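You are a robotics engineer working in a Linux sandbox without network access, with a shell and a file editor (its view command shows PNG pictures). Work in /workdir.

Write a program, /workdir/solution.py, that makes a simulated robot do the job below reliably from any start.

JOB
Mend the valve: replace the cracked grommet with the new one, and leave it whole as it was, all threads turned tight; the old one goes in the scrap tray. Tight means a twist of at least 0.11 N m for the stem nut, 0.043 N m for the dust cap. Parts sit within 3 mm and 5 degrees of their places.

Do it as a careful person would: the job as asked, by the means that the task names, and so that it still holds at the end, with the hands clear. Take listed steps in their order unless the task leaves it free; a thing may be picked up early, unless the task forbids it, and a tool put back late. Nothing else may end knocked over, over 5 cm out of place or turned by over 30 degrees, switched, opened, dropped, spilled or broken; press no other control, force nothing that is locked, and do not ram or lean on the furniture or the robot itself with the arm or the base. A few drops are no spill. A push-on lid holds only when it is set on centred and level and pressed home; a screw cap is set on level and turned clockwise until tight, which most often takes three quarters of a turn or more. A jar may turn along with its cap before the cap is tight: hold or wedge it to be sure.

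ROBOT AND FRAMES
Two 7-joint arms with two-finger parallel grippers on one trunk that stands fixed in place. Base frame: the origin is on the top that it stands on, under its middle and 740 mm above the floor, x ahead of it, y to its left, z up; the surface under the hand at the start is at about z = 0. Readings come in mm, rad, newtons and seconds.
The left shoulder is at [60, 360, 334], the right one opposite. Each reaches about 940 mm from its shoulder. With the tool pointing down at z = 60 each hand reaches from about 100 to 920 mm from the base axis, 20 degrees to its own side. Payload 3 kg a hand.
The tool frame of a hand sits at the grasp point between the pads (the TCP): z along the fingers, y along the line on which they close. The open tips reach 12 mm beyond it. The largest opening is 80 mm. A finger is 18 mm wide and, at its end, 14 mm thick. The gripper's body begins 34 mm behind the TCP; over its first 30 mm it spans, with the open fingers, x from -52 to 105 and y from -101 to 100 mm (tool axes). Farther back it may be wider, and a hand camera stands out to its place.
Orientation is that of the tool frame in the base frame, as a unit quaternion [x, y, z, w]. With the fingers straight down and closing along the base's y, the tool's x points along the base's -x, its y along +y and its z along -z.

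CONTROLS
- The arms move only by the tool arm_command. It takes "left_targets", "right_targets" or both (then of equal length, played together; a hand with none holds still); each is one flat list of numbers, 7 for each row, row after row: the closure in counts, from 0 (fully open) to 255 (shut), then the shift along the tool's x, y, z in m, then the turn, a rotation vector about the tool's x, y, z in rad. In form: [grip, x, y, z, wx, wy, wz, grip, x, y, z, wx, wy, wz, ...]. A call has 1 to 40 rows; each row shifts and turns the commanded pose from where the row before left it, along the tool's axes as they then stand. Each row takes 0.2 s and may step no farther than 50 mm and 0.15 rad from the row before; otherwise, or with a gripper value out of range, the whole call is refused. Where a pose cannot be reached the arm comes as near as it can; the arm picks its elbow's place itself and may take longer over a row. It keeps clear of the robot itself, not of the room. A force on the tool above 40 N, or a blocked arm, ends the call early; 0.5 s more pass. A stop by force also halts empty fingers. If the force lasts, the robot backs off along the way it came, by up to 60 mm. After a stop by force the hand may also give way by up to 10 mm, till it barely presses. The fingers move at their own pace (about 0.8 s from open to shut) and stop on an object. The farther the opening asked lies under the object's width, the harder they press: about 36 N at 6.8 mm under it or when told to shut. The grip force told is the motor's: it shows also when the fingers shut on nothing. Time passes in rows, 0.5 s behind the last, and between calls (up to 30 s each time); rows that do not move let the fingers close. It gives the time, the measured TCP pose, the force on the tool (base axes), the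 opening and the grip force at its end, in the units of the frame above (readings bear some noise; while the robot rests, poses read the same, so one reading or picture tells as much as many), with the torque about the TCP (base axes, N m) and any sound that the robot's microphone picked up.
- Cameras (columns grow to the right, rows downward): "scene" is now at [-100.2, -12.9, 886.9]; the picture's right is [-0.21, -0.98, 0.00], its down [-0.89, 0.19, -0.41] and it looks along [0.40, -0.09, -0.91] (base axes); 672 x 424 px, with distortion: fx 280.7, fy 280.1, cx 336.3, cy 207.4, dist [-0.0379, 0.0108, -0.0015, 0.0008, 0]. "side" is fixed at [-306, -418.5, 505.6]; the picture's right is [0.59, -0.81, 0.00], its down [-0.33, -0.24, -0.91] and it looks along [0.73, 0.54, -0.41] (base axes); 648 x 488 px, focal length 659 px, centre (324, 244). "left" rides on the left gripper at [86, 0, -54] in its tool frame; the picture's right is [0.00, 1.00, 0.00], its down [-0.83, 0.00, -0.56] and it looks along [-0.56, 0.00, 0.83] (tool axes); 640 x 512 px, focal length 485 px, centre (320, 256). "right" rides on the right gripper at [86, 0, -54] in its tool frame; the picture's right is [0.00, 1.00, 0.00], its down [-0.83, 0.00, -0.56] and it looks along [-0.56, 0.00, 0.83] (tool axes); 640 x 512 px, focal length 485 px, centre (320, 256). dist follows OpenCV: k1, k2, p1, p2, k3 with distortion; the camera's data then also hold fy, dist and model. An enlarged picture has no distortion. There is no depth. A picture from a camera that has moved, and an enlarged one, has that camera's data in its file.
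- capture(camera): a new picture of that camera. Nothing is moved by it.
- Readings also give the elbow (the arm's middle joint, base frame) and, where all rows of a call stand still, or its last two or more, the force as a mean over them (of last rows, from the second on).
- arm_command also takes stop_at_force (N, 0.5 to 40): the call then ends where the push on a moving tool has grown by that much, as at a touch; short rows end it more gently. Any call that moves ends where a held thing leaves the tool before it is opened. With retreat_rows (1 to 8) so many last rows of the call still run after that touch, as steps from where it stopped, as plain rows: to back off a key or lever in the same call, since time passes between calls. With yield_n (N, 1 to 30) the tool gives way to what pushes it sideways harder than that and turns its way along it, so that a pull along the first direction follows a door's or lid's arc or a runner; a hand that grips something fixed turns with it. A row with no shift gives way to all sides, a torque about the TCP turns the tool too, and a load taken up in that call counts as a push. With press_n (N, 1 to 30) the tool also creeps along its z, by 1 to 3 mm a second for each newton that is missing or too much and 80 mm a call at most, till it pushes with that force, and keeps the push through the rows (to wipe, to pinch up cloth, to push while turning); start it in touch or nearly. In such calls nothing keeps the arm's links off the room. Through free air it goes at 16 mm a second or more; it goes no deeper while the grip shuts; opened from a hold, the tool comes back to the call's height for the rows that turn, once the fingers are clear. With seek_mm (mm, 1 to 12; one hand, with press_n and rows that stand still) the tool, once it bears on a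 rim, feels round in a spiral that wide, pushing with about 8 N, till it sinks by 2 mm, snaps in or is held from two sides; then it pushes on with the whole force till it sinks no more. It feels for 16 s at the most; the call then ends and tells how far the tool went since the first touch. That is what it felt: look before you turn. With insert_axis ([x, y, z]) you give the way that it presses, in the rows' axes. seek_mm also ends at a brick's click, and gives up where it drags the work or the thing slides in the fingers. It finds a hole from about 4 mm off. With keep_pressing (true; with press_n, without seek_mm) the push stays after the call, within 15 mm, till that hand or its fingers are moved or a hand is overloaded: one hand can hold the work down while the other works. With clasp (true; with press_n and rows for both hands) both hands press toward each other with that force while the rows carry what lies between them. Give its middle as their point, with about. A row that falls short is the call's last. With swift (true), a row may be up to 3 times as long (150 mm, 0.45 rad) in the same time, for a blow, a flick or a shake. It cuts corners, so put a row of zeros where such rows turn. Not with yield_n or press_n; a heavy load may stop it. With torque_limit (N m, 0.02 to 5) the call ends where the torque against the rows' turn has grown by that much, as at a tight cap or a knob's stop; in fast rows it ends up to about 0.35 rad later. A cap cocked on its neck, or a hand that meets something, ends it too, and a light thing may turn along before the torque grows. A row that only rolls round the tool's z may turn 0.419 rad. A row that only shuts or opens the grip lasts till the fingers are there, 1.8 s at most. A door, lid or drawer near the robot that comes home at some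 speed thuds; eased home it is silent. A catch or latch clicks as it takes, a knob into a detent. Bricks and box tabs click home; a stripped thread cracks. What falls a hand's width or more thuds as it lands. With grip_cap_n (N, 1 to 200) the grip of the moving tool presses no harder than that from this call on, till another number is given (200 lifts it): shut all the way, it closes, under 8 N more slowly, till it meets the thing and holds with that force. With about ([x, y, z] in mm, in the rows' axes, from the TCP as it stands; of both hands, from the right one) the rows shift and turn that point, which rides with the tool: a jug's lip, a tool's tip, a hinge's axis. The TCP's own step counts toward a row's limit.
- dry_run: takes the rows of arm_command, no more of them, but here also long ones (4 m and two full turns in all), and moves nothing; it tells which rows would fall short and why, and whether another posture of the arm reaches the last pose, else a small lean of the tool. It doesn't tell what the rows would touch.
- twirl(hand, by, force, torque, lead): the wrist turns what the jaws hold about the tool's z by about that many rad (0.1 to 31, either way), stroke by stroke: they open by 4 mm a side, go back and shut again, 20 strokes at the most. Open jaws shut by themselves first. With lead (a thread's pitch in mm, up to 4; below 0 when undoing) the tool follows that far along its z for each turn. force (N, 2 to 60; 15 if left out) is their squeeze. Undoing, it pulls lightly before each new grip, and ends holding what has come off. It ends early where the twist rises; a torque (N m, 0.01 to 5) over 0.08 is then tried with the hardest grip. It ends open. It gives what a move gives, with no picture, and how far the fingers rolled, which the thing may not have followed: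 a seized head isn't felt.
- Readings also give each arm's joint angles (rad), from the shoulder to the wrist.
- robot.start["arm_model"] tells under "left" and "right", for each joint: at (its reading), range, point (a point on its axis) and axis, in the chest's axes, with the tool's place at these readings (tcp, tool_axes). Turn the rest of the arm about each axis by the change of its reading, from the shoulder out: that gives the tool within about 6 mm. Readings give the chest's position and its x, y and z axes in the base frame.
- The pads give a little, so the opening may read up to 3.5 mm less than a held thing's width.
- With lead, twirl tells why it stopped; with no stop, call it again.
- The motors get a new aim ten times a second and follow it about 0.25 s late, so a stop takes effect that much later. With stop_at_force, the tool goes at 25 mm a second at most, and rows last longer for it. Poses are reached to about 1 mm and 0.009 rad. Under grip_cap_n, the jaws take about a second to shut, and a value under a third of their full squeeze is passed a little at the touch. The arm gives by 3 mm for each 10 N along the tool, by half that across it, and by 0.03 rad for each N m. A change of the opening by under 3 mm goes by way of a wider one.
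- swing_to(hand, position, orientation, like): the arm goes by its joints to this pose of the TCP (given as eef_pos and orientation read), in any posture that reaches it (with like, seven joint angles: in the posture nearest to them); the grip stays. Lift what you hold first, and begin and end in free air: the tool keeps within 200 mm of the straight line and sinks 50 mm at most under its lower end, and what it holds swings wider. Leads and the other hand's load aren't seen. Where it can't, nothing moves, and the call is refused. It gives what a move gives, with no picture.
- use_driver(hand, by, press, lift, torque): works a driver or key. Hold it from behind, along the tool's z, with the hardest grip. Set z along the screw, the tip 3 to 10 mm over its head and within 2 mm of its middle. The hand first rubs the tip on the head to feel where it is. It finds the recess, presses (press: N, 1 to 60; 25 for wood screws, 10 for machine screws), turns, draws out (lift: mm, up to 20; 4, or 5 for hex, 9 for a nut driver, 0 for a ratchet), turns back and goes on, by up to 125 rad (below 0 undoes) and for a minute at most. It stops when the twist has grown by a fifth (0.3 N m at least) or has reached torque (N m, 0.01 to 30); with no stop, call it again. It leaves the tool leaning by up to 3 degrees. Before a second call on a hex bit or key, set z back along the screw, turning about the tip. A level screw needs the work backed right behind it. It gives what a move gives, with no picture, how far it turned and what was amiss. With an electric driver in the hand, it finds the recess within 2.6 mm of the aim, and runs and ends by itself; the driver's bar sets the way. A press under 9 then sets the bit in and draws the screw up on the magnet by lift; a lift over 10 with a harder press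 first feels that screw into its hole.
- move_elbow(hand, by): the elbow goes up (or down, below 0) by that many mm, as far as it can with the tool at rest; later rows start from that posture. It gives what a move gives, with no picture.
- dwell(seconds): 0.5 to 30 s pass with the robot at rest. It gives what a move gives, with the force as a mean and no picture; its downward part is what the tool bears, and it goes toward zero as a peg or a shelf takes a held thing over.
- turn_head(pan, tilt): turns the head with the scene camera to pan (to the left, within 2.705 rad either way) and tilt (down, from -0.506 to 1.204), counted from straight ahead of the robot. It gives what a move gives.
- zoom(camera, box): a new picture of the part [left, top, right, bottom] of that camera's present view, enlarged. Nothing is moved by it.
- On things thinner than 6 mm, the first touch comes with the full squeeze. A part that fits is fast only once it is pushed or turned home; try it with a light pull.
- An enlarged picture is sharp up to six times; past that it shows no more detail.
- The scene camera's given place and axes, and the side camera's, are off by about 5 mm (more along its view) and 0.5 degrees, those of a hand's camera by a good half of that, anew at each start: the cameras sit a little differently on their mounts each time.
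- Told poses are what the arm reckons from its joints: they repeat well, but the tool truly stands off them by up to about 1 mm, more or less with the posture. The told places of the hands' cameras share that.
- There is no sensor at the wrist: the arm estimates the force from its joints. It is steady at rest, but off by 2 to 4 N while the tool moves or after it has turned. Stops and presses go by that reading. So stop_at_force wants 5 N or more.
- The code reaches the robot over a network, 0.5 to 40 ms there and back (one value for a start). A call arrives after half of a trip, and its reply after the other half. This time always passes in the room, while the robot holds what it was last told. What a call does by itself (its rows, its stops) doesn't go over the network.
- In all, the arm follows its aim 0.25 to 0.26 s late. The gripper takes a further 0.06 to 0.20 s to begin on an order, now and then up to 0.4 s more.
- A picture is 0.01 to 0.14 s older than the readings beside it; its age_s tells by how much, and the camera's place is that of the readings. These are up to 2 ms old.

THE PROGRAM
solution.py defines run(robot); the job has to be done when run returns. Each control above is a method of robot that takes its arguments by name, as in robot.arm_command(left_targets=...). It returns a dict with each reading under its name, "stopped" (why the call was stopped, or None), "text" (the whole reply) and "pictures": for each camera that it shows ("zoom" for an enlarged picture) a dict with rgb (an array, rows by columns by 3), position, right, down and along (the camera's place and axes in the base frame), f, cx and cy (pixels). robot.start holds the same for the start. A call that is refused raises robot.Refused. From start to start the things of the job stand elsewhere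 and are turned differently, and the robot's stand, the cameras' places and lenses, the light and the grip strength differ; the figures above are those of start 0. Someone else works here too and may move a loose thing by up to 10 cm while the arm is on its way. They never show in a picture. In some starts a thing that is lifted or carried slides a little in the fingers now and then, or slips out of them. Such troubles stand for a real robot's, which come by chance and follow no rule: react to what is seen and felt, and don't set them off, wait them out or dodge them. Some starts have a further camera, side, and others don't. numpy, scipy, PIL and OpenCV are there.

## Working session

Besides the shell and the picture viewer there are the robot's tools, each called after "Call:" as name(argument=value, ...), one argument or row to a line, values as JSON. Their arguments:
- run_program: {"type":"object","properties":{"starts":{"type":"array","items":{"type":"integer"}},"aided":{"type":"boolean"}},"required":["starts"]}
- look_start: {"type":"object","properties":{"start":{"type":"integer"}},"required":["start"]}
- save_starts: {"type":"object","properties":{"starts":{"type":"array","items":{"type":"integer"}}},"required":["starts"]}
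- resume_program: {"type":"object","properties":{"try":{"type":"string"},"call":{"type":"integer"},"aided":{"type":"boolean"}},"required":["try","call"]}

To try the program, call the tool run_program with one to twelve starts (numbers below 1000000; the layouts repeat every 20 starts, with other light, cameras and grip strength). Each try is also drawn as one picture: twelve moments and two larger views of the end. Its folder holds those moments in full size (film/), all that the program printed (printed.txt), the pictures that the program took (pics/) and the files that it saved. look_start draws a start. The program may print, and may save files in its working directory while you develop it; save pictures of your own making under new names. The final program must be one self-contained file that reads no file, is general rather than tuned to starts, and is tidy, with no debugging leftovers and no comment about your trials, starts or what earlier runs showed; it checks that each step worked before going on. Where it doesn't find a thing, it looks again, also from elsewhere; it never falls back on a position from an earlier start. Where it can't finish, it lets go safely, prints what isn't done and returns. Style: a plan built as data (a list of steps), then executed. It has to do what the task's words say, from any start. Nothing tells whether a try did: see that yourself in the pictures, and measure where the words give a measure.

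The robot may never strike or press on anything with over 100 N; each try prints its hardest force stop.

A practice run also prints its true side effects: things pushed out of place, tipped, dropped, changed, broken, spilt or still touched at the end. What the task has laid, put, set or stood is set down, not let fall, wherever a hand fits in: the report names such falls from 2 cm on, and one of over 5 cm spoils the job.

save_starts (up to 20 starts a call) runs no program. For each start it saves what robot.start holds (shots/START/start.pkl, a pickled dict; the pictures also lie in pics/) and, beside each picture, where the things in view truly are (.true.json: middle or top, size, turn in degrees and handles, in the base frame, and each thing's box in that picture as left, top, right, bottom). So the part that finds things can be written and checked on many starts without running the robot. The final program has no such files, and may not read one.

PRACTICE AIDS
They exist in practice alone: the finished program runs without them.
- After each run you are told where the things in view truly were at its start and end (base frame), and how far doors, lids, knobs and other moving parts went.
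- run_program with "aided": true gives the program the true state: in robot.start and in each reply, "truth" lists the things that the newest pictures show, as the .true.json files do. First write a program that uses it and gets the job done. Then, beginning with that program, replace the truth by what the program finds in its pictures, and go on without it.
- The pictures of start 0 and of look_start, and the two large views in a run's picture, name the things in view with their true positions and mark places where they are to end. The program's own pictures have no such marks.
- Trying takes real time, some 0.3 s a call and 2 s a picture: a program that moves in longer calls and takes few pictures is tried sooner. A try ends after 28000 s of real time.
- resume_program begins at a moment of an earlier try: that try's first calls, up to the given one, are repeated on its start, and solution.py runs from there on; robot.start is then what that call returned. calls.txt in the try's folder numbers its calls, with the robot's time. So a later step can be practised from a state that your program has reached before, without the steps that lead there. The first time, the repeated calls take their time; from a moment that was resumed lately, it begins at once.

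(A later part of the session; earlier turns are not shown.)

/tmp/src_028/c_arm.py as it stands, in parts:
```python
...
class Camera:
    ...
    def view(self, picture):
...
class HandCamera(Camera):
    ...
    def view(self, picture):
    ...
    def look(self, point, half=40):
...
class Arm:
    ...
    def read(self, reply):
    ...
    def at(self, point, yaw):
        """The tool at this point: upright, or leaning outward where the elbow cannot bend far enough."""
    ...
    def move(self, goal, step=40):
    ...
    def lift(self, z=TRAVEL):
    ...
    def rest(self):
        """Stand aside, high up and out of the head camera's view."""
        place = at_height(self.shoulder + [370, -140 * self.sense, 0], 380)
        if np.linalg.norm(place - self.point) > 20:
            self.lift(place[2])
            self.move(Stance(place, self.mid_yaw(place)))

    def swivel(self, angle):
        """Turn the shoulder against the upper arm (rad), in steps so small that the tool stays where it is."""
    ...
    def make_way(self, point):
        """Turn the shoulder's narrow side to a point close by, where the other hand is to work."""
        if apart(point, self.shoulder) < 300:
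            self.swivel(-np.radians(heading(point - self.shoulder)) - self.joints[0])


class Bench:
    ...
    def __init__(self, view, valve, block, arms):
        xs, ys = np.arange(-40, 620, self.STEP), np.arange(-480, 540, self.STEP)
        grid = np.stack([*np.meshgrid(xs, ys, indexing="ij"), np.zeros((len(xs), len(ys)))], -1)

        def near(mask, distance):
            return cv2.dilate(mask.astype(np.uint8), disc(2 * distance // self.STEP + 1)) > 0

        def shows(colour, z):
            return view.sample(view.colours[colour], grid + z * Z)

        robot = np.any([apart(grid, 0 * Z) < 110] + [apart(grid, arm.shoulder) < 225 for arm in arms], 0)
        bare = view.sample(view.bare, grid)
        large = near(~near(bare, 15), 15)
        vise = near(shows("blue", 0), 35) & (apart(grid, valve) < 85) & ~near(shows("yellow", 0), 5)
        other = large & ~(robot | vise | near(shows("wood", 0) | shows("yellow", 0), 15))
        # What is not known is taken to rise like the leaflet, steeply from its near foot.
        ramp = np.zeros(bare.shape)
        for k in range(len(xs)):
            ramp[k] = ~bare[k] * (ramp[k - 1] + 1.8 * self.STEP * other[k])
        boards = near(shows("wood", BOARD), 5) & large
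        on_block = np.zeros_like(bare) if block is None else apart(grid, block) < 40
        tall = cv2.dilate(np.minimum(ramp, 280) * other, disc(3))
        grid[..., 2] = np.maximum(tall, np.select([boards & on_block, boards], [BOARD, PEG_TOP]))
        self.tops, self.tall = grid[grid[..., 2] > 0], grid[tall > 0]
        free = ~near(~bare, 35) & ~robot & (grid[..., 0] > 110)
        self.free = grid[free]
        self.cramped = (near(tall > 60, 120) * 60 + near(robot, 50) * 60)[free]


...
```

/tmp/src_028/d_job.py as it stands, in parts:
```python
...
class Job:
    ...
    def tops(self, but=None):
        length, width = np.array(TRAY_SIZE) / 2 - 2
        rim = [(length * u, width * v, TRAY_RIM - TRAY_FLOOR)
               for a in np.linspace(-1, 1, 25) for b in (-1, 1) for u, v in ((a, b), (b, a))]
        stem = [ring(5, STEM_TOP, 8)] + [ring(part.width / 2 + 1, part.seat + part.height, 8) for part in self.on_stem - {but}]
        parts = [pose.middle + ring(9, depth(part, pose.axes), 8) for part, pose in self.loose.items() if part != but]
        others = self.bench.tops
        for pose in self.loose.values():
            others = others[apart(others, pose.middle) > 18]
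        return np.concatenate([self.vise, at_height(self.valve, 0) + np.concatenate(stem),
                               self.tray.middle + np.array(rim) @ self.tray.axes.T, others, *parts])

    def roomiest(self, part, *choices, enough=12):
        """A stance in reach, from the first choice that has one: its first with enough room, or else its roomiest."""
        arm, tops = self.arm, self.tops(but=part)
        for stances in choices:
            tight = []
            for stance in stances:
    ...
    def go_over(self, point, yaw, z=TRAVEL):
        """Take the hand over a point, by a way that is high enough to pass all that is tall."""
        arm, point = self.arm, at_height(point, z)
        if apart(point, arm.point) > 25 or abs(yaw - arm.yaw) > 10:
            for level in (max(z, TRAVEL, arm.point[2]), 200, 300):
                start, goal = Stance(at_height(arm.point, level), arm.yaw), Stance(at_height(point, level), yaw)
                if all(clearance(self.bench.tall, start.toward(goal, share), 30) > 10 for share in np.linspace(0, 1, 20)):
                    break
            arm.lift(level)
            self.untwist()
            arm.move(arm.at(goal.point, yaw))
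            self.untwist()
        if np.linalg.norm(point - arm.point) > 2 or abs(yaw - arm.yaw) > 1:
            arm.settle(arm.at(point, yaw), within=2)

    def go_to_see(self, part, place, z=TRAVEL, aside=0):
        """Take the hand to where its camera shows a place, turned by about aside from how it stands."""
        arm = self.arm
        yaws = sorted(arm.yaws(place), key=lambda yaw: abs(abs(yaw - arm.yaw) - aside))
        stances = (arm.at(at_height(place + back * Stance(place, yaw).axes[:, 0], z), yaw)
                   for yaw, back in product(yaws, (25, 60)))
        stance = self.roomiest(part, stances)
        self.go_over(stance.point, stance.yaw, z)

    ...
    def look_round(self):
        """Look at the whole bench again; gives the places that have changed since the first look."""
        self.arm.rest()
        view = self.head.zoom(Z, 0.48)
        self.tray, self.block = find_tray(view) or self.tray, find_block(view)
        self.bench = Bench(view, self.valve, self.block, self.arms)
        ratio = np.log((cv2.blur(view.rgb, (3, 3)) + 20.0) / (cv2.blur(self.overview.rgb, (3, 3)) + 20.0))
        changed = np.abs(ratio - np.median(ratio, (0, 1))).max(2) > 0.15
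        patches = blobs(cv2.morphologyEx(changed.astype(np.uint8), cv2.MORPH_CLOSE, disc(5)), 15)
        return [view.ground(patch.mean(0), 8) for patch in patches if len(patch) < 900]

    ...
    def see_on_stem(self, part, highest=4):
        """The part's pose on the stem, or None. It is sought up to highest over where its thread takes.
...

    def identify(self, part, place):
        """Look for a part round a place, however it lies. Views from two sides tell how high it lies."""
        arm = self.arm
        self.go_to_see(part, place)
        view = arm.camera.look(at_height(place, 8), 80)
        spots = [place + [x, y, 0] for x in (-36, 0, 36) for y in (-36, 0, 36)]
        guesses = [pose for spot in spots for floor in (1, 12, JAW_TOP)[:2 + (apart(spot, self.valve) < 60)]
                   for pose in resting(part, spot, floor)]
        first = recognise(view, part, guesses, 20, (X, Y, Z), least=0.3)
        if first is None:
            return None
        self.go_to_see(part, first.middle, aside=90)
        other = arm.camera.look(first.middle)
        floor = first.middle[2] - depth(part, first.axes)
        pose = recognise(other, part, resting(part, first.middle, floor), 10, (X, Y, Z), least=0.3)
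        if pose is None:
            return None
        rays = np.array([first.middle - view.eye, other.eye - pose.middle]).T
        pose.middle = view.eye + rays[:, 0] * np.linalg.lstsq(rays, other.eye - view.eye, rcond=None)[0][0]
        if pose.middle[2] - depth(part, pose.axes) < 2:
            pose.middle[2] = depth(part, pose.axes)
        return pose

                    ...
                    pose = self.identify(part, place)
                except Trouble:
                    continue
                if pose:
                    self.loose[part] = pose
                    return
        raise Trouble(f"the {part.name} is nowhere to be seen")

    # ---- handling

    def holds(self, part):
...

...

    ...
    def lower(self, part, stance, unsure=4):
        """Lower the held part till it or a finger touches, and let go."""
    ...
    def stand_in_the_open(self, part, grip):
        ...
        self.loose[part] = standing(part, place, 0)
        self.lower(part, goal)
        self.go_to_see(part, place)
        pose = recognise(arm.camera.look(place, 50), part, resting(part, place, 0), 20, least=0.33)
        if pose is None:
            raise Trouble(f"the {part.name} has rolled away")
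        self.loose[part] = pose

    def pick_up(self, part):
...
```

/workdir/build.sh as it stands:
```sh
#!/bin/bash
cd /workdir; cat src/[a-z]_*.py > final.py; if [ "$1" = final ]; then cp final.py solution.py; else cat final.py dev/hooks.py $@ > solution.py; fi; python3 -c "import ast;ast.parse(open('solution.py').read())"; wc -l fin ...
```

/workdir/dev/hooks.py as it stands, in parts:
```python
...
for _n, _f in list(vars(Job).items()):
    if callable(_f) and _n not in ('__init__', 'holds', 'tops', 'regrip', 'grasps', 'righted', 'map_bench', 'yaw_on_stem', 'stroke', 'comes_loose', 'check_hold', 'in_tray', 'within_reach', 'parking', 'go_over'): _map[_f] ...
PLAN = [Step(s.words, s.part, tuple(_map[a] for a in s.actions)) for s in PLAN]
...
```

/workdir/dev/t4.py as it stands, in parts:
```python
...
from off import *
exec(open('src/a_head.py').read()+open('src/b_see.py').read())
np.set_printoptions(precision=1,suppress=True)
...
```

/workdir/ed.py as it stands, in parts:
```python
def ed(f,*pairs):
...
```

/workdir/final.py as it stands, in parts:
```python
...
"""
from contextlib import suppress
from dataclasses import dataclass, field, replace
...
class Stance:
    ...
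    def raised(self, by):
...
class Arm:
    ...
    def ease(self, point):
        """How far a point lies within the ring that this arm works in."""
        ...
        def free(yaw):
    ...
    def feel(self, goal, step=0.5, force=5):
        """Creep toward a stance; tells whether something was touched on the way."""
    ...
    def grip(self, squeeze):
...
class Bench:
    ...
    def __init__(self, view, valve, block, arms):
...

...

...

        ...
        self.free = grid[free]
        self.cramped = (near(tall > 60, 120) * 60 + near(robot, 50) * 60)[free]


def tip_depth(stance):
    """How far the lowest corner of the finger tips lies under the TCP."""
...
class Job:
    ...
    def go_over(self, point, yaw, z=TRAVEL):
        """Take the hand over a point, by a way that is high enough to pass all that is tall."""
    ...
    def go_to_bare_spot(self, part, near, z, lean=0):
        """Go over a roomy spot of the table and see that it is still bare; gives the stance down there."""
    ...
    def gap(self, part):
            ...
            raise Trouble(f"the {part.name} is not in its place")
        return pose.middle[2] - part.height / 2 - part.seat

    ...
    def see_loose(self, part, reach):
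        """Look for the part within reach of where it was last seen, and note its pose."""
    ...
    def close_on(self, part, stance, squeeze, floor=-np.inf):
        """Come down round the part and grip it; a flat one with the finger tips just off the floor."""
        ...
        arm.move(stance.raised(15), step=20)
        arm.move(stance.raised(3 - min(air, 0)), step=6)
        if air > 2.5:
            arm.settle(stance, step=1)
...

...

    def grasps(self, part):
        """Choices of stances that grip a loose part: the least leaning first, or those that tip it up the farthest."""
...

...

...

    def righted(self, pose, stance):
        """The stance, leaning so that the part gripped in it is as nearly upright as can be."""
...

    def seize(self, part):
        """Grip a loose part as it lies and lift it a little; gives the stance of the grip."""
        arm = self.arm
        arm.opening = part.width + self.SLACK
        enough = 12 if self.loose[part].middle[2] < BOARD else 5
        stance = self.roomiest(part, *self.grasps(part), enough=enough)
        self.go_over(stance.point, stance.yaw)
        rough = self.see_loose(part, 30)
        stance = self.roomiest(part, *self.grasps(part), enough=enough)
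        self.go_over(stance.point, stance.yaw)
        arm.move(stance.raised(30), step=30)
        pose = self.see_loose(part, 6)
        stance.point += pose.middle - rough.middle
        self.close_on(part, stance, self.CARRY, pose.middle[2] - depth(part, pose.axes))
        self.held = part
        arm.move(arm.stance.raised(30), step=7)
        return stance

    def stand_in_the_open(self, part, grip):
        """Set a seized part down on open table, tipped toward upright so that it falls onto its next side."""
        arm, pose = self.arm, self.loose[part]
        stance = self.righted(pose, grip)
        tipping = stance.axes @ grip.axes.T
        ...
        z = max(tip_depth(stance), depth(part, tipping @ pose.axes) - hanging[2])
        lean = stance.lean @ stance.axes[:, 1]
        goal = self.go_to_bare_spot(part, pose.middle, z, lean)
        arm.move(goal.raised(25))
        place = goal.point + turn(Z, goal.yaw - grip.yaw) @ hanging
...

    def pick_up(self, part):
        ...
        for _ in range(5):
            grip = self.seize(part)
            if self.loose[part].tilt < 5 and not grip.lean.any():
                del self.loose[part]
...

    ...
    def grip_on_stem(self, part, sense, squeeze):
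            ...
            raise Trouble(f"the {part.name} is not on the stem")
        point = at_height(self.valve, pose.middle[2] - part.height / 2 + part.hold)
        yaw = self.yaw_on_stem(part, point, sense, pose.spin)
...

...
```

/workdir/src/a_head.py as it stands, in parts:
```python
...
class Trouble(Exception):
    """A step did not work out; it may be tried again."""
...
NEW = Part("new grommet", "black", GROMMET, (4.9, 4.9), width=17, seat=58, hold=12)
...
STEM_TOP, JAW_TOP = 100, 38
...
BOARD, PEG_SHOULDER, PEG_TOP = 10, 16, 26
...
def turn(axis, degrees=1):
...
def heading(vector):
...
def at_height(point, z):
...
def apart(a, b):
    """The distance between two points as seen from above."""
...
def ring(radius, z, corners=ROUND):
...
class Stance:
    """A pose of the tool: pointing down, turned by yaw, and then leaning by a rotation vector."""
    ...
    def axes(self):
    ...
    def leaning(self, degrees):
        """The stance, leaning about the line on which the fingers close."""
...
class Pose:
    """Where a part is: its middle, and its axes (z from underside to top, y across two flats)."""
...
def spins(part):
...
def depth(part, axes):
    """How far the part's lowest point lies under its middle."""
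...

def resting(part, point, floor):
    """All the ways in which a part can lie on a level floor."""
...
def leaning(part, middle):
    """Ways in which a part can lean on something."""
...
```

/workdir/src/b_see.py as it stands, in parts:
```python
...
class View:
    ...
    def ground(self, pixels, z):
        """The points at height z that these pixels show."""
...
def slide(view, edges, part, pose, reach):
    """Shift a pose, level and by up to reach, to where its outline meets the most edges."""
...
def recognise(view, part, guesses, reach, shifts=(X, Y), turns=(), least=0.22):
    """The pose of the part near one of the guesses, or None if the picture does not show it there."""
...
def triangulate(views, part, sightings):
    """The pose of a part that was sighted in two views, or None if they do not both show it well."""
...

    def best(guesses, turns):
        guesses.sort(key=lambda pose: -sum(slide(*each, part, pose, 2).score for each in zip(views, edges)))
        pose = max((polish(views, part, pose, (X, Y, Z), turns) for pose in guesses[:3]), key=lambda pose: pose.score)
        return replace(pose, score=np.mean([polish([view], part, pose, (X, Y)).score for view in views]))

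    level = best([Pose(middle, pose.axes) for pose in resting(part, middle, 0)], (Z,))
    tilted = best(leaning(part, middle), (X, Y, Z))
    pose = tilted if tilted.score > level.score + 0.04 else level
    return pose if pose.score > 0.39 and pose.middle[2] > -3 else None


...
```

View /workdir/pics/a.png

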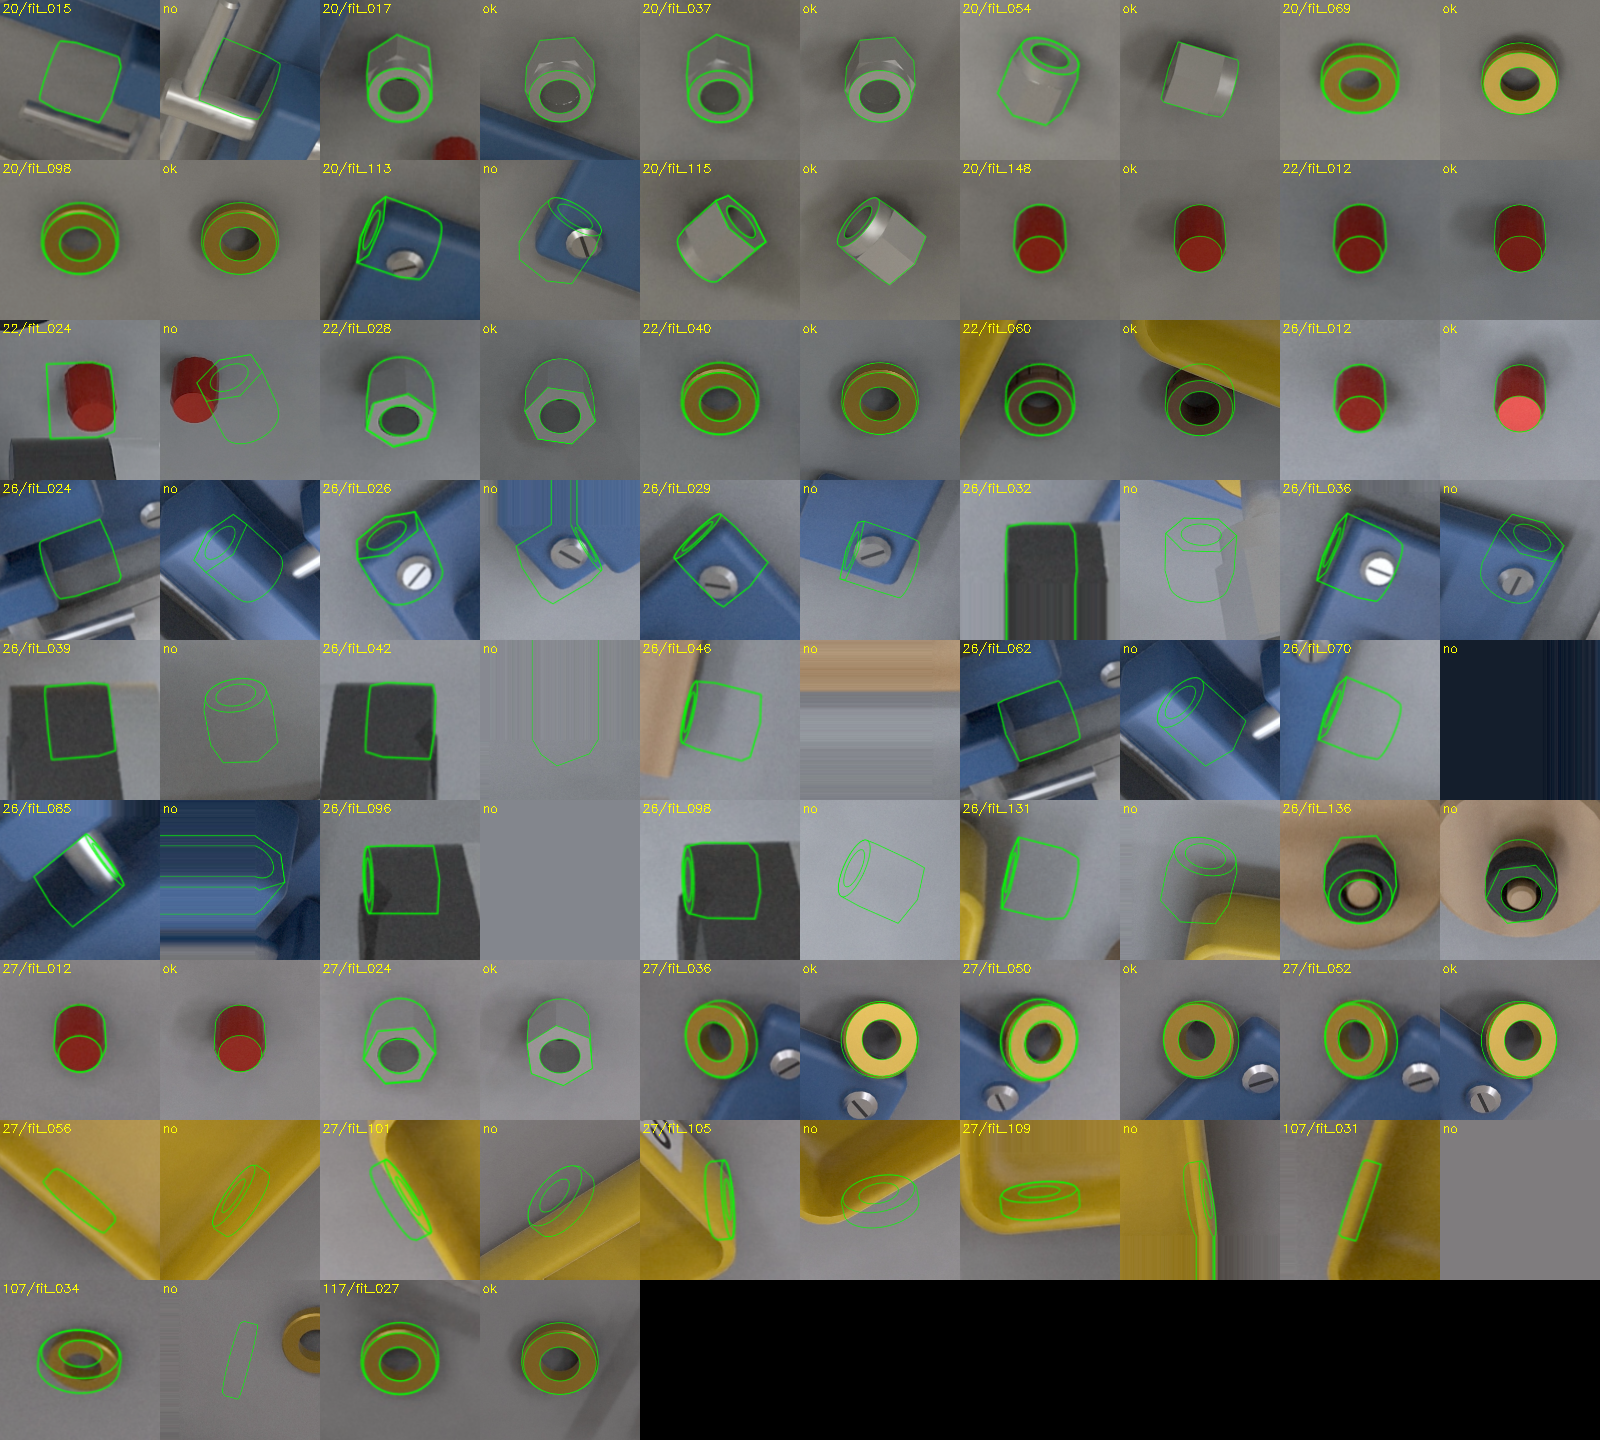

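```bash
cd /workdir && grep -E "< seize|< go_to_bare|> lower|REC.*nut|PRINT" runs/027_start20/log.txt | sed -n 12,52p | grep -v "REC.*tilt 180.*180)" | sed 's/  */ /g' | cut -c1-130; grep -n -A8 "> lower stem nut" runs/027_start20/log.txt | head -20 | sed 's/  */ /g'| cut -c1-210
```

```text
 REC 168 stem nut None true (190, 80, 8, 90, 180)
 REC 179 stem nut <[296.11 74.84 41.65] tilt 90.0 spin 0 s 0.38> true (190, 80, 8, 90, 180)
 REC 186 stem nut None true (190, 80, 8, 90, 180)
 PRINT found stem nut <[189.45 79.17 7.5 ] tilt 180.0 spin 61 s 0.57> true (190, 80, 8, 90, 180) valve [250. 99.]
 < seize [[188.78 79.11 12.88] yaw 1 lean [ 0. -10. 0.]]
 < go_to_bare_spot [[165. 35. 14.35] yaw 31 lean [ 10. -17. 0.]]
 > lower stem nut [[165. 35. 14.35] yaw 31 lean [ 10. -17. 0.]]
 < seize [[168.32 37.68 11.5 ] yaw 151 lean [0. 0. 0.]]
 < go_to_bare_spot [[165. 35. 14.94] yaw 211 lean [ 22. -36. 0.]]
 > lower stem nut [[165. 35. 14.94] yaw 211 lean [ 22. -36. 0.]]
 < seize [[175.89 42.07 12.88] yaw 151 lean [-5. -9. 0.]]
 < go_to_bare_spot [[165. 35. 15.21] yaw 211 lean [ 22. -36. 0.]]
 > lower stem nut [[165. 35. 15.21] yaw 211 lean [ 22. -36. 0.]]
 < seize [[173.95 40.7 12.88] yaw 150 lean [-5. -9. 0.]]
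 < go_to_bare_spot [[165. 35. 15.21] yaw 210 lean [ 21. -36. 0.]]
 > lower stem nut [[165. 35. 15.21] yaw 210 lean [ 21. -36. 0.]]
 < seize [[173.01 40.47 12.88] yaw 150 lean [-5. -9. 0.]]
 < go_to_bare_spot [[165. 35. 15.21] yaw 211 lean [ 22. -36. 0.]]
 > lower stem nut [[165. 35. 15.21] yaw 211 lean [ 22. -36. 0.]]
PRINT take the stem nut off: the stem nut does not stand up
 REC 330 stem nut None true (175, 41, 8, 1, 180)
 REC 332 stem nut None true (175, 41, 8, 1, 180)
 REC 334 stem nut None true (175, 41, 8, 1, 180)
274: > lower stem nut [[165. 35. 14.35] yaw 31 lean [ 10. -17. 0.]]
275- #211 r t275 n4 [165.2 34.5 18.1] [ 30.4 -20. -0.1] w 14.7 ff 14.3 F [-1 0 -1] T 0.14 q3 -0.9 q4 2.63 {'stem nut': (167, 36, 11, 120, 170)}
276- #212 r t278 n16 [165.5 34.7 16.1] [ 30.7 -20.1 0.1] w 14.7 ff 13.8 F [ 1 0 -1] T 0.12 q3 -1.0 q4 2.61 STOP stopped in row 8 (right hand): the force on the tool changed by as much as was asked; the commande
277- #213 r t279 n1 [165.3 34.5 16.7] [ 30.7 -20.1 0.1] w 14.7 ff 13.7 F [1 0 0] T 0.02 q3 -1.0 q4 2.61 {'stem nut': (167, 36, 10, 121, 170)}
278- > let_go stem nut
279- #214 r t280 n1 [165.3 34.4 16.7] [ 30.7 -20.1 0.1] w 24.8 ff 0.1 F [1 0 0] T -0.01 q3 -1.0 q4 2.61 {'stem nut': (168, 38, 8, 121, 180)}
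280- #215 r t281 n3 [165.3 34.5 41.5] [ 30.7 -20.1 0.1] w 24.8 ff 0.1 F [2 0 0] T 0.06 q3 -1.0 q4 2.66 
281- > go_to_see stem nut [166.29 35.77 9.16]
282- > roomiest stem nut generator
--
320: > lower stem nut [[165. 35. 14.94] yaw 211 lean [ 22. -36. 0.]]
321- #237 r t303 n4 [165. 35. 19.1] [-148.8 42.1 0.3] w 14.7 ff 12.8 F [ 0 3 -1] T -0.03 q3 -0.3 q4 2.56 {'stem nut': (168, 38, 15, 173, 138)}
322- #238 r t306 n17 [165. 35.4 15.4] [-148.8 42.1 0.3] w 14.7 ff 13.1 F [-1 0 1] T -0.12 q3 -0.3 q4 2.55 STOP stopped in row 10 (right hand): the force on the tool changed by as much as was asked; the commande
323- #239 r t306 n1 [165. 35.3 16.5] [-148.8 42.1 0.3] w 14.7 ff 12.5 F [0 0 0] T -0.11 q3 -0.3 q4 2.56 {'stem nut': (168, 38, 12, 173, 138)}
324- > let_go stem nut
325- #240 r t308 n1 [165. 35.3 16.5] [-148.8 42.1 0.3] w 24.8 ff 0.0 F [0 0 0] T -0.08 q3 -0.3 q4 2.56 {'stem nut': (176, 42, 8, -179, 180)}
326- #241 r t309 n3 [164.7 34.6 41.5] [-148.6 42.1 0.4] w 24.8 ff 0.1 F [ 0 -1 1] T -0.26 q3 -0.4 q4 2.60 
327- > go_to_see stem nut [167.3 36.37 11.97]
328- > roomiest stem nut generator
--
```

```bash
cd /workdir && python3 - <<'P'
from ed import ed
s=open('src/a_head.py').read()
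i=s.index('def resting(')
s=s[:i]+'''def level_ways(part):
    """The axes of all the ways in which a part can lie on a level floor."""
    upright = [turn(Z, spin) @ turn(Y, over) for spin in spins(part) for over in ((0, 180) if part.pitch else (0,))]
    return upright + [turn(Z, way) @ turn(X, 90) for way in range(0, 360 if part.pitch else 180, 15)]


def leaning_ways(part):
    """The axes of ways in which it can lean on something."""
    return [turn(Z, way) @ turn(Y, tilt) @ turn(Z, spin) for way in range(0, 360, 30)
            for tilt in ((30, 60, 120, 150) if part.pitch else (30, 60)) for spin in spins(part)[::2]]


'''
open('src/a_head.py','w').write(s)
ed('src/b_see.py',
'''    def best(guesses, turns):
        guesses.sort(key=lambda pose: -sum(slide(*each, part, pose, 2).score for each in zip(views, edges)))
''','''    def best(ways, turns):
        guesses = sorted((Pose(middle, axes) for axes in ways),
                         key=lambda pose: -sum(slide(*each, part, pose, 2).score for each in zip(views, edges)))
''',
'''    level = best([Pose(middle, pose.axes) for pose in resting(part, middle, 0)], (Z,))
    tilted = best(leaning(part, middle), (X, Y, Z))
    pose = tilted if tilted.score > level.score + 0.04 else level
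    return pose if pose.score > 0.39 and pose.middle[2] > -3 else None
''','''    level, leaning = best(level_ways(part), (Z,)), best(leaning_ways(part), (X, Y, Z))
    pose = leaning if leaning.score > level.score + 0.04 else level
    floor = pose.middle[2] - depth(part, pose.axes)
    if floor < 2:
        pose.middle[2] -= floor
    return pose if pose.score > 0.39 and floor > -5 else None
''')
ed('src/c_arm.py',
'''        """Stand aside, high up and out of the head camera's view."""
        place = at_height(self.shoulder + [370, -140 * self.sense, 0], 380)
        if np.linalg.norm(place - self.point) > 20:
            self.lift(place[2])
''','''        """Stand aside, high up and out of the head camera's view; first draw back from the wall ahead."""
        place = at_height(self.shoulder + [370, -140 * self.sense, 0], 380)
        if np.linalg.norm(place - self.point) > 20:
            self.lift(270)
            self.move(self.at(np.array([min(self.point[0], place[0]), self.point[1], place[2]]), self.yaw))
''',
'''        if apart(point, self.shoulder) < 300:
            self.swivel(-np.radians(heading(point - self.shoulder)) - self.joints[0])
''','''        angle = -np.radians(heading(point - self.shoulder)) - self.joints[0]
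        if apart(point, self.shoulder) < 300 and abs(angle) > 0.2:
            self.swivel(angle)
''',
'''        def shows(colour, z):''','''        def large(mask):
            return near(~near(~mask, 15), 15)

        def shows(colour, z):''',
'''        large = near(~near(bare, 15), 15)
''','',
'''other = large & ~(robot | vise | near(shows("wood", 0) | shows("yellow", 0), 15))''',
'''other = large(~(bare | robot | vise | near(shows("wood", 0) | shows("yellow", 0), 15)))''',
'''boards = near(shows("wood", BOARD), 5) & large''','''boards = large(~near(~near(shows("wood", BOARD), 15), 10))''',
)
s=open('src/d_job.py').read()
i,j=s.index('    def identify('),s.index('    # ---- handling')
s=s[:i]+'''    def identify(self, part, spots):
        """Look for a part round some neighbouring spots, however it lies, and make sure of it from a second side."""
        views, sightings = [], []
        for aside in (0, 90):
            place = np.mean(spots, 0)
            self.go_to_see(part, place, aside=aside)
            views.append(self.arm.camera.look(place, 50 + apart(spots, place).max()))
            guesses = [Pose(spot, axes) for spot in spots for axes in level_ways(part) + leaning_ways(part)]
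            sightings.append(recognise(views[-1], part, guesses, 28, turns=(X, Y), least=0.27))
            if sightings[-1] is None:
                raise Trouble(f"the {part.name} is not to be seen there")
            spots = [sightings[-1].middle]
        pose = triangulate(views, part, sightings)
        if pose is None:
            raise Trouble(f"what lies there is not the {part.name}")
        self.loose[part] = pose

    def search(self, part):
        """Find a part that is not where it should be: on the stem, where the bench has changed, then all over it."""
        last = self.loose.pop(part).middle if part in self.loose else self.arm.point
        known = [self.valve] + [pose.middle for pose in self.loose.values()]
        changes = sorted(self.look_round(), key=lambda spots: (apart(known, spots[0]).min() < 20, apart(spots[0], last)))
        self.on_stem.discard(part)
        if self.see_on_stem(part, STEM_TOP):
            self.on_stem.add(part)
            return
        peg = [[at_height(self.block, PEG_SHOULDER + 4)]] if part == NEW and self.block is not None else []
        tip = [[at_height(self.valve, STEM_TOP)]]
        sweep = sorted((ring(35, 6, 4) @ turn(Z, 45) + [x, y, 0] for x in range(50, 500, 100) for y in range(-350, 400, 100)),
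                       key=lambda spots: apart(spots, last).mean())
        for spots in peg + changes[:8] + tip + tip + sweep:
            with suppress(Trouble):
                return self.identify(part, spots)
        raise Trouble(f"the {part.name} is nowhere to be seen")

'''+s[j:]
open('src/d_job.py','w').write(s)
ed('src/d_job.py',
'''        """Look at the whole bench again; gives the places that have changed since the first look."""''',
'''        """Look at the whole bench again; gives, for each small change since the first look, where it may lie."""''',
'''        return [view.ground(patch.mean(0), 8) for patch in patches if len(patch) < 900]''',
'''        return [[view.ground(patch.mean(0), z) for z in (6, 18, JAW_TOP + 6)] for patch in patches if len(patch) < 900]''',
'''        arm, point = self.arm, at_height(point, z)
''','''        arm, point = self.arm, at_height(point, z)
        self.idle.make_way(point)
''',
'''place + back * Stance(place, yaw).axes[:, 0], z)''','''place + (back - place[2] / 4) * Stance(place, yaw).axes[:, 0], z)''',
'''        return np.concatenate([self.vise, at_height(self.valve, 0) + np.concatenate(stem),
                               self.tray.middle + np.array(rim) @ self.tray.axes.T, others, *parts])

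    def roomiest(self, part, *choices, enough=12):
        """A stance in reach, from the first choice that has one: its first with enough room, or else its roomiest."""
        arm, tops = self.arm, self.tops(but=part)
''','''        return np.concatenate([self.vise, at_height(self.valve, 0) + np.concatenate(stem),
                               self.tray.middle + np.array(rim) @ self.tray.axes.T, others, *parts])

    def roomiest(self, part, *choices, enough=12, floor=0):
        """A stance in reach, from the first choice that has one: its first with enough room, or else its roomiest."""
        arm, tops = self.arm, self.tops(but=part)
        tops = tops[tops[:, 2] > floor + 3]
''',
'''        self.lower(part, goal)
        self.go_to_see(part, place)
        pose = recognise(arm.camera.look(place, 50), part, resting(part, place, 0), 20, least=0.33)
        if pose is None:
            raise Trouble(f"the {part.name} has rolled away")
        self.loose[part] = pose
''','''        self.lower(part, goal)
        self.identify(part, [self.loose[part].middle])
''')
P
./build.sh; python3 dev/t5.py runs/027_start22/pics/481_zoom.png runs/028_start105 runs/028_start117 runs/027_start26 runs/028_start103 runs/026_start9
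```

```text
1281 final.py
runs/027_start22 [199.73050924 148.03420463  96.5       ] [166.05590551  31.75464265  10.        ] 0.9889600118001302
runs/028_start105 [193.44117175  50.93157555  96.5       ] [136.65504882 -73.97602382  10.        ] 0.9779312769571941
runs/028_start117 [156.78187673 199.43254702  96.5       ] [ 88.97531212 108.56008732  10.        ] 0.9725149790445964
runs/027_start26 [251.40730467  -6.3860837   96.5       ] [ 322.60767285 -231.97914046   10.        ] 1.0185476515028211
runs/028_start103 [303.19041042  98.02208434  96.5       ] [226.60365685 -24.76804038  10.        ] 0.9755473454793294
runs/026_start9 [202.18740119  95.96349298  96.5       ] [201.41352489 -31.52069231  10.        ] 0.9844531377156576
```

View /workdir/pics/a.png

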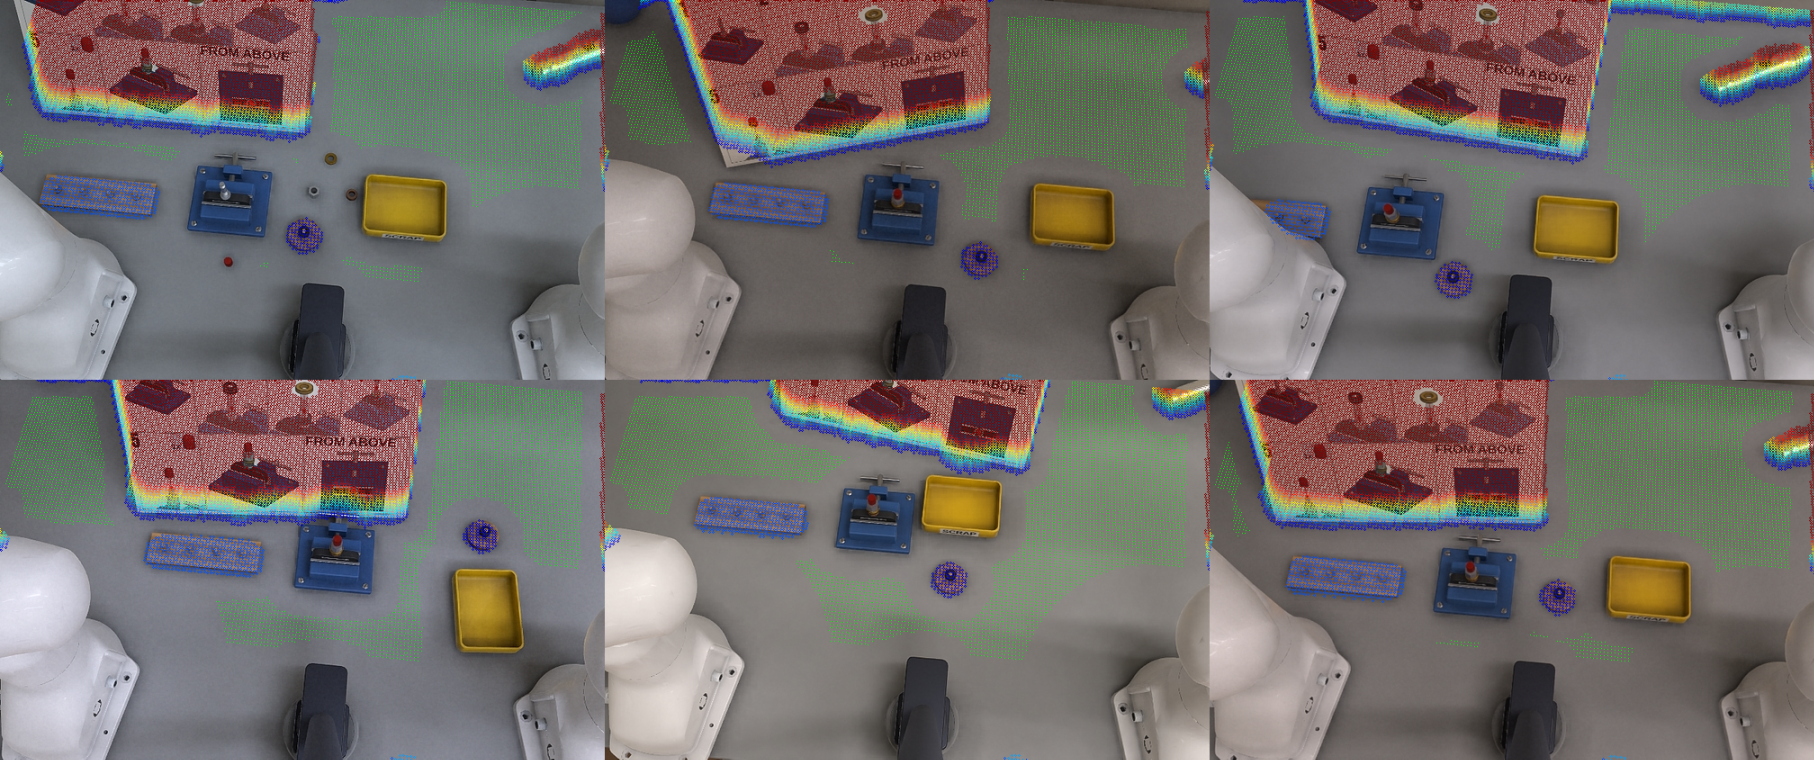

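```bash
cd /workdir && python3 - <<'P'
from ed import ed
ed('src/c_arm.py',
'''        self.cramped = (near(tall > 60, 120) * 60 + near(robot, 50) * 60)[free]
''','''        self.room = self.STEP * cv2.distanceTransform(free.astype(np.uint8), cv2.DIST_L2, 3)[free]
        self.cramped = (near(tall > 60, 120) * 60 + near(robot, 50) * 60)[free]
''')
ed('src/a_head.py','''def level_ways(part):''','''def floor_under(part, pose):
    return pose.middle[2] - depth(part, pose.axes)


def level_ways(part):''')
ed('src/b_see.py','floor = pose.middle[2] - depth(part, pose.axes)','floor = floor_under(part, pose)')
s=open('src/d_job.py').read()
i,j=s.index('    def grasps('),s.index('    def righted(')
s=s[:i]+'''    def grasp(self, part):
        """A stance that grips a loose part: as central and upright as can be, or so as to tip it up the farthest."""
        pose = self.loose[part]
        floor = floor_under(part, pose)
        if 8 < pose.tilt < 172:
            yaws = self.arm.yaws(pose.middle, heading(pose.axes[:, 2]), 180)
        else:
            yaws = self.arm.yaws(pose.middle, *((pose.spin, 60) if part.has_flats else ()))
        choices = defaultdict(list)
        for lean, aside, yaw in product((0, 10, -10, 25, *self.LEANS), (0, 4, -4, 7, -7), yaws):
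            stance = Stance(pose.middle, yaw).leaning(lean)
            z = floor + (part.hold if lean == 0 and pose.tilt < 45 else tip_depth(stance) - 0.5)
            stance.point = at_height(pose.middle - stance.axes @ [aside or -lean / 10, 0, 9], z)
            tipping = np.linalg.norm(self.righted(pose, stance).lean - stance.lean)
            choices[round((-tipping if pose.tilt > 45 else abs(lean)) + aside ** 2)].append(stance)
        return self.roomiest(part, *map(choices.get, sorted(choices)), enough=5 if floor > 2 else 12, floor=floor)

'''+s[j:]
i,j=s.index('    def seize('),s.index('    def stand_in_the_open(')
s=s[:i]+'''    def seize(self, part):
        """Grip a loose part as it lies and lift it a little; gives the stance of the grip."""
        arm = self.arm
        arm.opening = part.width + self.SLACK
        stance = self.grasp(part)
        self.go_over(stance.point, stance.yaw)
        rough = self.see_loose(part, 30)
        stance = self.grasp(part)
        self.go_over(stance.point, stance.yaw)
        arm.move(stance.raised(30), step=30)
        pose = self.see_loose(part, 6)
        stance.point += pose.middle - rough.middle
        self.close_on(part, stance, self.CARRY, floor_under(part, pose))
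        self.held = part
        arm.move(arm.stance.raised(30), step=7)
        return stance

'''+s[j:]
open('src/d_job.py','w').write(s)
ed('src/d_job.py',
'''        arm, pose = self.arm, self.loose[part]
        stance = self.righted(pose, grip)''','''        arm, bench, pose = self.arm, self.bench, self.loose[part]
        stance = self.righted(pose, grip)''',
'''        lean = stance.lean @ stance.axes[:, 1]
        goal = self.go_to_bare_spot(part, pose.middle, z, lean)
''','''        openness = np.minimum(bench.room, 40) - np.abs(arm.ease(bench.free) - 130) / 5 - bench.cramped / 5
        goal = self.go_to_bare_spot(part, bench.free[openness.argmax()], z, stance.lean @ stance.axes[:, 1])
''',
'''            grip = self.seize(part)
            if self.loose[part].tilt < 5 and not grip.lean.any():''','''            grip, pose = self.seize(part), self.loose[part]
            if pose.tilt < 5 and not grip.lean.any() and apart(grip.point, pose.middle) < 2:''',
'''        arm.move(stance.raised(3 - min(air, 0)), step=6)
''','''        if arm.feel(stance.raised(3 - min(air, 0)), step=4, force=12):
            raise Trouble(f"something is in the fingers' way at the {part.name}")
''',
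'''return pose.middle[2] - part.height / 2 - part.seat''','''return floor_under(part, pose) - part.seat''',
'''pose.middle[2] - part.height / 2 + part.hold)''','''floor_under(part, pose) + part.hold)''')
ed('src/a_head.py','from contextlib import suppress','from collections import defaultdict\nfrom contextlib import suppress')
ed('dev/hooks.py',"'go_over')","'go_over', 'untwist', 'roomiest')")
P
./build.sh dev/drop.py; python3 -m pyflakes final.py 2>&1 | head
```

```text
1284 final.py
python3.13: No module named pyflakes
```

Call:
run_program(
  starts=[20,21,22,26,27,37,106],
  aided=true,
)

```text
start 20: the program ran to its end; ended at 651 s after 605 calls; force stops 0; side effects: none; picture: runs/030_start20/film.png
truly, at the start (base frame, mm): new grommet middle [287.0, -8.0, 20.0], turned -80.0 degrees; seat washer middle [250.0, 100.0, 68.0], turned -90.0 degrees; stem nut middle [250.0, 100.0, 78.0], turned -90.0 degrees; dust cap middle [250.0, 100.0, 97.0], turned -90.0 degrees; cracked grommet middle [250.0, 100.0, 62.0], turned -90.0 degrees; scrap top [270.0, -160.0, 4.0], turned -90.0 degrees; leaflet middle [472.0, 152.0, 133.0], turned -99.0 degrees; torch middle [560.0, -440.0, 22.0], turned -65.0 degrees; oil can middle [580.0, 650.0, 93.0], turned -70.0 degrees; peg stand middle [250.0, 300.0, 13.0], turned -90.0 degrees; scrap tray middle [270.0, -160.0, 14.0], turned -90.0 degrees
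truly, at the end (base frame, mm): new grommet middle [287.0, -8.0, 20.0], turned -80.0 degrees; seat washer middle [197.0, 63.0, 2.0], turned -142.0 degrees; stem nut middle [216.0, -5.0, 8.0], turned 60.0 degrees; dust cap middle [164.0, 101.0, 7.0], turned 92.0 degrees; cracked grommet middle [250.0, 100.0, 62.0], turned -93.0 degrees; scrap top [270.0, -160.0, 4.0], turned -90.0 degrees; torch middle [560.0, -440.0, 22.0], turned -65.0 degrees; oil can middle [580.0, 650.0, 93.0], turned -70.0 degrees

start 21: the program ran to its end; ended at 1017 s after 1331 calls; force stops 0; side effects: vr worn was dropped, not set down; picture: runs/030_start21/film.png
truly, at the start (base frame, mm): new grommet middle [180.0, 25.0, 20.0], turned -107.0 degrees; seat washer middle [250.0, 150.0, 68.0], turned -90.0 degrees; stem nut middle [250.0, 150.0, 78.0], turned -90.0 degrees; dust cap middle [250.0, 150.0, 97.0], turned -90.0 degrees; cracked grommet middle [250.0, 150.0, 62.0], turned -90.0 degrees; scrap top [270.0, -110.0, 4.0], turned -90.0 degrees; leaflet middle [469.0, 197.0, 133.0], turned -78.0 degrees; peg stand middle [250.0, 350.0, 13.0], turned -90.0 degrees; oil can middle [580.0, 700.0, 93.0], turned -70.0 degrees; scrap tray middle [270.0, -110.0, 14.0], turned -90.0 degrees
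truly, at the end (base frame, mm): new grommet middle [179.0, 24.0, 20.0], turned -106.0 degrees; seat washer middle [155.0, -40.0, 2.0], turned -178.0 degrees; stem nut middle [265.0, 45.0, 8.0], turned 178.0 degrees; dust cap middle [166.0, 100.0, 7.0], turned -161.0 degrees; cracked grommet middle [243.0, 40.0, 8.0], turned -136.0 degrees; scrap top [270.0, -110.0, 4.0], turned -90.0 degrees; torch middle [560.0, -390.0, 22.0], turned -65.0 degrees; oil can middle [580.0, 700.0, 93.0], turned -70.0 degrees; leaflet middle [469.0, 197.0, 133.0], turned -78.0 degrees; peg stand middle [250.0, 350.0, 13.0], turned -90.0 degrees

start 22: the program ran to its end; ended at 1309 s after 1009 calls; force stops 2, the hardest at 40 N; side effects: none; picture: runs/030_start22/film.png
truly, at the start (base frame, mm): new grommet middle [167.0, 34.0, 20.0], turned -125.0 degrees; seat washer middle [200.0, 150.0, 68.0], turned -90.0 degrees; stem nut middle [200.0, 150.0, 78.0], turned -90.0 degrees; dust cap middle [200.0, 150.0, 97.0], turned -90.0 degrees; cracked grommet middle [200.0, 150.0, 62.0], turned -90.0 degrees; scrap top [220.0, -110.0, 4.0], turned -90.0 degrees; leaflet middle [429.0, 261.0, 133.0], turned -90.0 degrees; oil can middle [530.0, 701.0, 93.0], turned -70.0 degrees; peg stand middle [200.0, 350.0, 13.0], turned -90.0 degrees
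truly, at the end (base frame, mm): new grommet middle [200.0, 150.0, 62.0], turned -127.0 degrees; seat washer middle [200.0, 150.0, 68.0], turned 171.0 degrees; stem nut middle [200.0, 150.0, 78.0], turned -144.0 degrees; dust cap middle [200.0, 150.0, 97.0], turned -79.0 degrees; cracked grommet middle [236.0, -111.0, 8.0], turned -54.0 degrees; scrap top [220.0, -110.0, 4.0], turned -90.0 degrees; torch middle [510.0, -390.0, 22.0], turned -65.0 degrees; leaflet middle [429.0, 261.0, 133.0], turned -90.0 degrees; oil can middle [530.0, 701.0, 93.0], turned -70.0 degrees

start 26: the program ran to its end; ended at 1137 s after 1160 calls; force stops 0; side effects: none; picture: runs/030_start26/film.png
truly, at the start (base frame, mm): new grommet middle [320.0, -224.0, 20.0], turned -100.0 degrees; seat washer middle [250.0, 0.0, 68.0], turned -90.0 degrees; stem nut middle [250.0, 0.0, 78.0], turned -90.0 degrees; dust cap middle [250.0, 0.0, 97.0], turned -90.0 degrees; cracked grommet middle [250.0, 0.0, 62.0], turned -90.0 degrees; scrap top [195.0, -226.0, 4.0], turned 4.0 degrees; leaflet middle [420.0, 113.0, 133.0], turned -86.0 degrees; round peg block middle [320.0, -224.0, 13.0], turned -100.0 degrees; torch middle [560.0, -540.0, 22.0], turned -65.0 degrees; peg stand middle [250.0, 200.0, 13.0], turned -90.0 degrees
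truly, at the end (base frame, mm): new grommet middle [250.0, 0.0, 62.0], turned -130.0 degrees; seat washer middle [197.0, 16.0, 2.0], turned -137.0 degrees; stem nut middle [230.0, -143.0, 8.0], turned -130.0 degrees; dust cap middle [165.0, -50.0, 7.0], turned -89.0 degrees; cracked grommet middle [195.0, -206.0, 8.0], turned 125.0 degrees; scrap top [195.0, -226.0, 4.0], turned 4.0 degrees; oil can middle [580.0, 551.0, 93.0], turned -70.0 degrees; torch middle [560.0, -540.0, 22.0], turned -65.0 degrees

start 27: the program ran to its end; ended at 1214 s after 1037 calls; force stops 0; side effects: none; picture: runs/030_start27/film.png
truly, at the start (base frame, mm): new grommet middle [264.0, 75.0, 20.0], turned -77.0 degrees; seat washer middle [300.0, 200.0, 68.0], turned -90.0 degrees; stem nut middle [300.0, 200.0, 78.0], turned -90.0 degrees; dust cap middle [300.0, 200.0, 97.0], turned -90.0 degrees; cracked grommet middle [300.0, 200.0, 62.0], turned -90.0 degrees; scrap top [320.0, -60.0, 4.0], turned -90.0 degrees; leaflet middle [565.0, 220.0, 133.0], turned -83.0 degrees; scrap tray middle [320.0, -60.0, 14.0], turned -90.0 degrees; peg stand middle [300.0, 400.0, 13.0], turned -90.0 degrees; round peg block middle [264.0, 75.0, 13.0], turned -77.0 degrees; oil can middle [630.0, 751.0, 93.0], turned -70.0 degrees
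truly, at the end (base frame, mm): new grommet middle [299.0, 200.0, 62.0], turned -85.0 degrees; seat washer middle [300.0, 200.0, 68.0], turned -166.0 degrees; stem nut middle [300.0, 200.0, 78.0], turned 23.0 degrees; dust cap middle [300.0, 200.0, 97.0], turned -119.0 degrees; cracked grommet middle [320.0, -61.0, 8.0], turned -41.0 degrees; scrap top [320.0, -60.0, 4.0], turned -90.0 degrees; peg stand middle [300.0, 400.0, 13.0], turned -90.0 degrees; leaflet middle [565.0, 220.0, 133.0], turned -83.0 degrees; torch middle [610.0, -340.0, 22.0], turned -65.0 degrees

start 37: the program ran to its end; ended at 2193 s after 1701 calls; force stops 1, the hardest at 40 N; side effects: none; picture: runs/030_start37/film.png
truly, at the start (base frame, mm): new grommet middle [82.0, 110.0, 20.0], turned -115.0 degrees; seat washer middle [150.0, 200.0, 68.0], turned -90.0 degrees; stem nut middle [150.0, 200.0, 78.0], turned -90.0 degrees; dust cap middle [150.0, 200.0, 97.0], turned -90.0 degrees; cracked grommet middle [150.0, 200.0, 62.0], turned -90.0 degrees; scrap top [170.0, -60.0, 4.0], turned -90.0 degrees; leaflet middle [407.0, 139.0, 133.0], turned -95.0 degrees; oil can middle [480.0, 750.0, 93.0], turned -70.0 degrees; peg stand middle [150.0, 400.0, 13.0], turned -90.0 degrees
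truly, at the end (base frame, mm): new grommet middle [150.0, 200.0, 62.0], turned -127.0 degrees; seat washer middle [150.0, 200.0, 68.0], turned -51.0 degrees; stem nut middle [150.0, 200.0, 78.0], turned -30.0 degrees; dust cap middle [150.0, 200.0, 97.0], turned 2.0 degrees; cracked grommet middle [169.0, -63.0, 8.0], turned -172.0 degrees; scrap top [170.0, -60.0, 4.0], turned -90.0 degrees; torch middle [460.0, -340.0, 22.0], turned -65.0 degrees; oil can middle [480.0, 750.0, 93.0], turned -70.0 degrees

start 106: the program ran to its end; ended at 2617 s after 3414 calls; force stops 0; side effects: none; picture: runs/030_start106/film.png
truly, at the start (base frame, mm): new grommet middle [320.0, -224.0, 20.0], turned -100.0 degrees; seat washer middle [250.0, 0.0, 68.0], turned -90.0 degrees; stem nut middle [250.0, 0.0, 78.0], turned -90.0 degrees; dust cap middle [250.0, 0.0, 97.0], turned -90.0 degrees; cracked grommet middle [250.0, 0.0, 62.0], turned -90.0 degrees; scrap top [195.0, -226.0, 4.0], turned 4.0 degrees; round peg block middle [320.0, -224.0, 13.0], turned -100.0 degrees; torch middle [560.0, -540.0, 22.0], turned -65.0 degrees; leaflet middle [420.0, 113.0, 133.0], turned -86.0 degrees; scrap tray middle [195.0, -226.0, 14.0], turned 4.0 degrees
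truly, at the end (base frame, mm): new grommet middle [250.0, 0.0, 62.0], turned 178.0 degrees; seat washer middle [250.0, 1.0, 68.0], turned 66.0 degrees; stem nut middle [250.0, 0.0, 78.0], turned -69.0 degrees; dust cap middle [250.0, 0.0, 97.0], turned -23.0 degrees; cracked grommet middle [194.0, -205.0, 8.0], turned -98.0 degrees; scrap top [195.0, -226.0, 4.0], turned 4.0 degrees; oil can middle [580.0, 551.0, 93.0], turned -70.0 degrees; torch middle [560.0, -540.0, 22.0], turned -65.0 degrees
```

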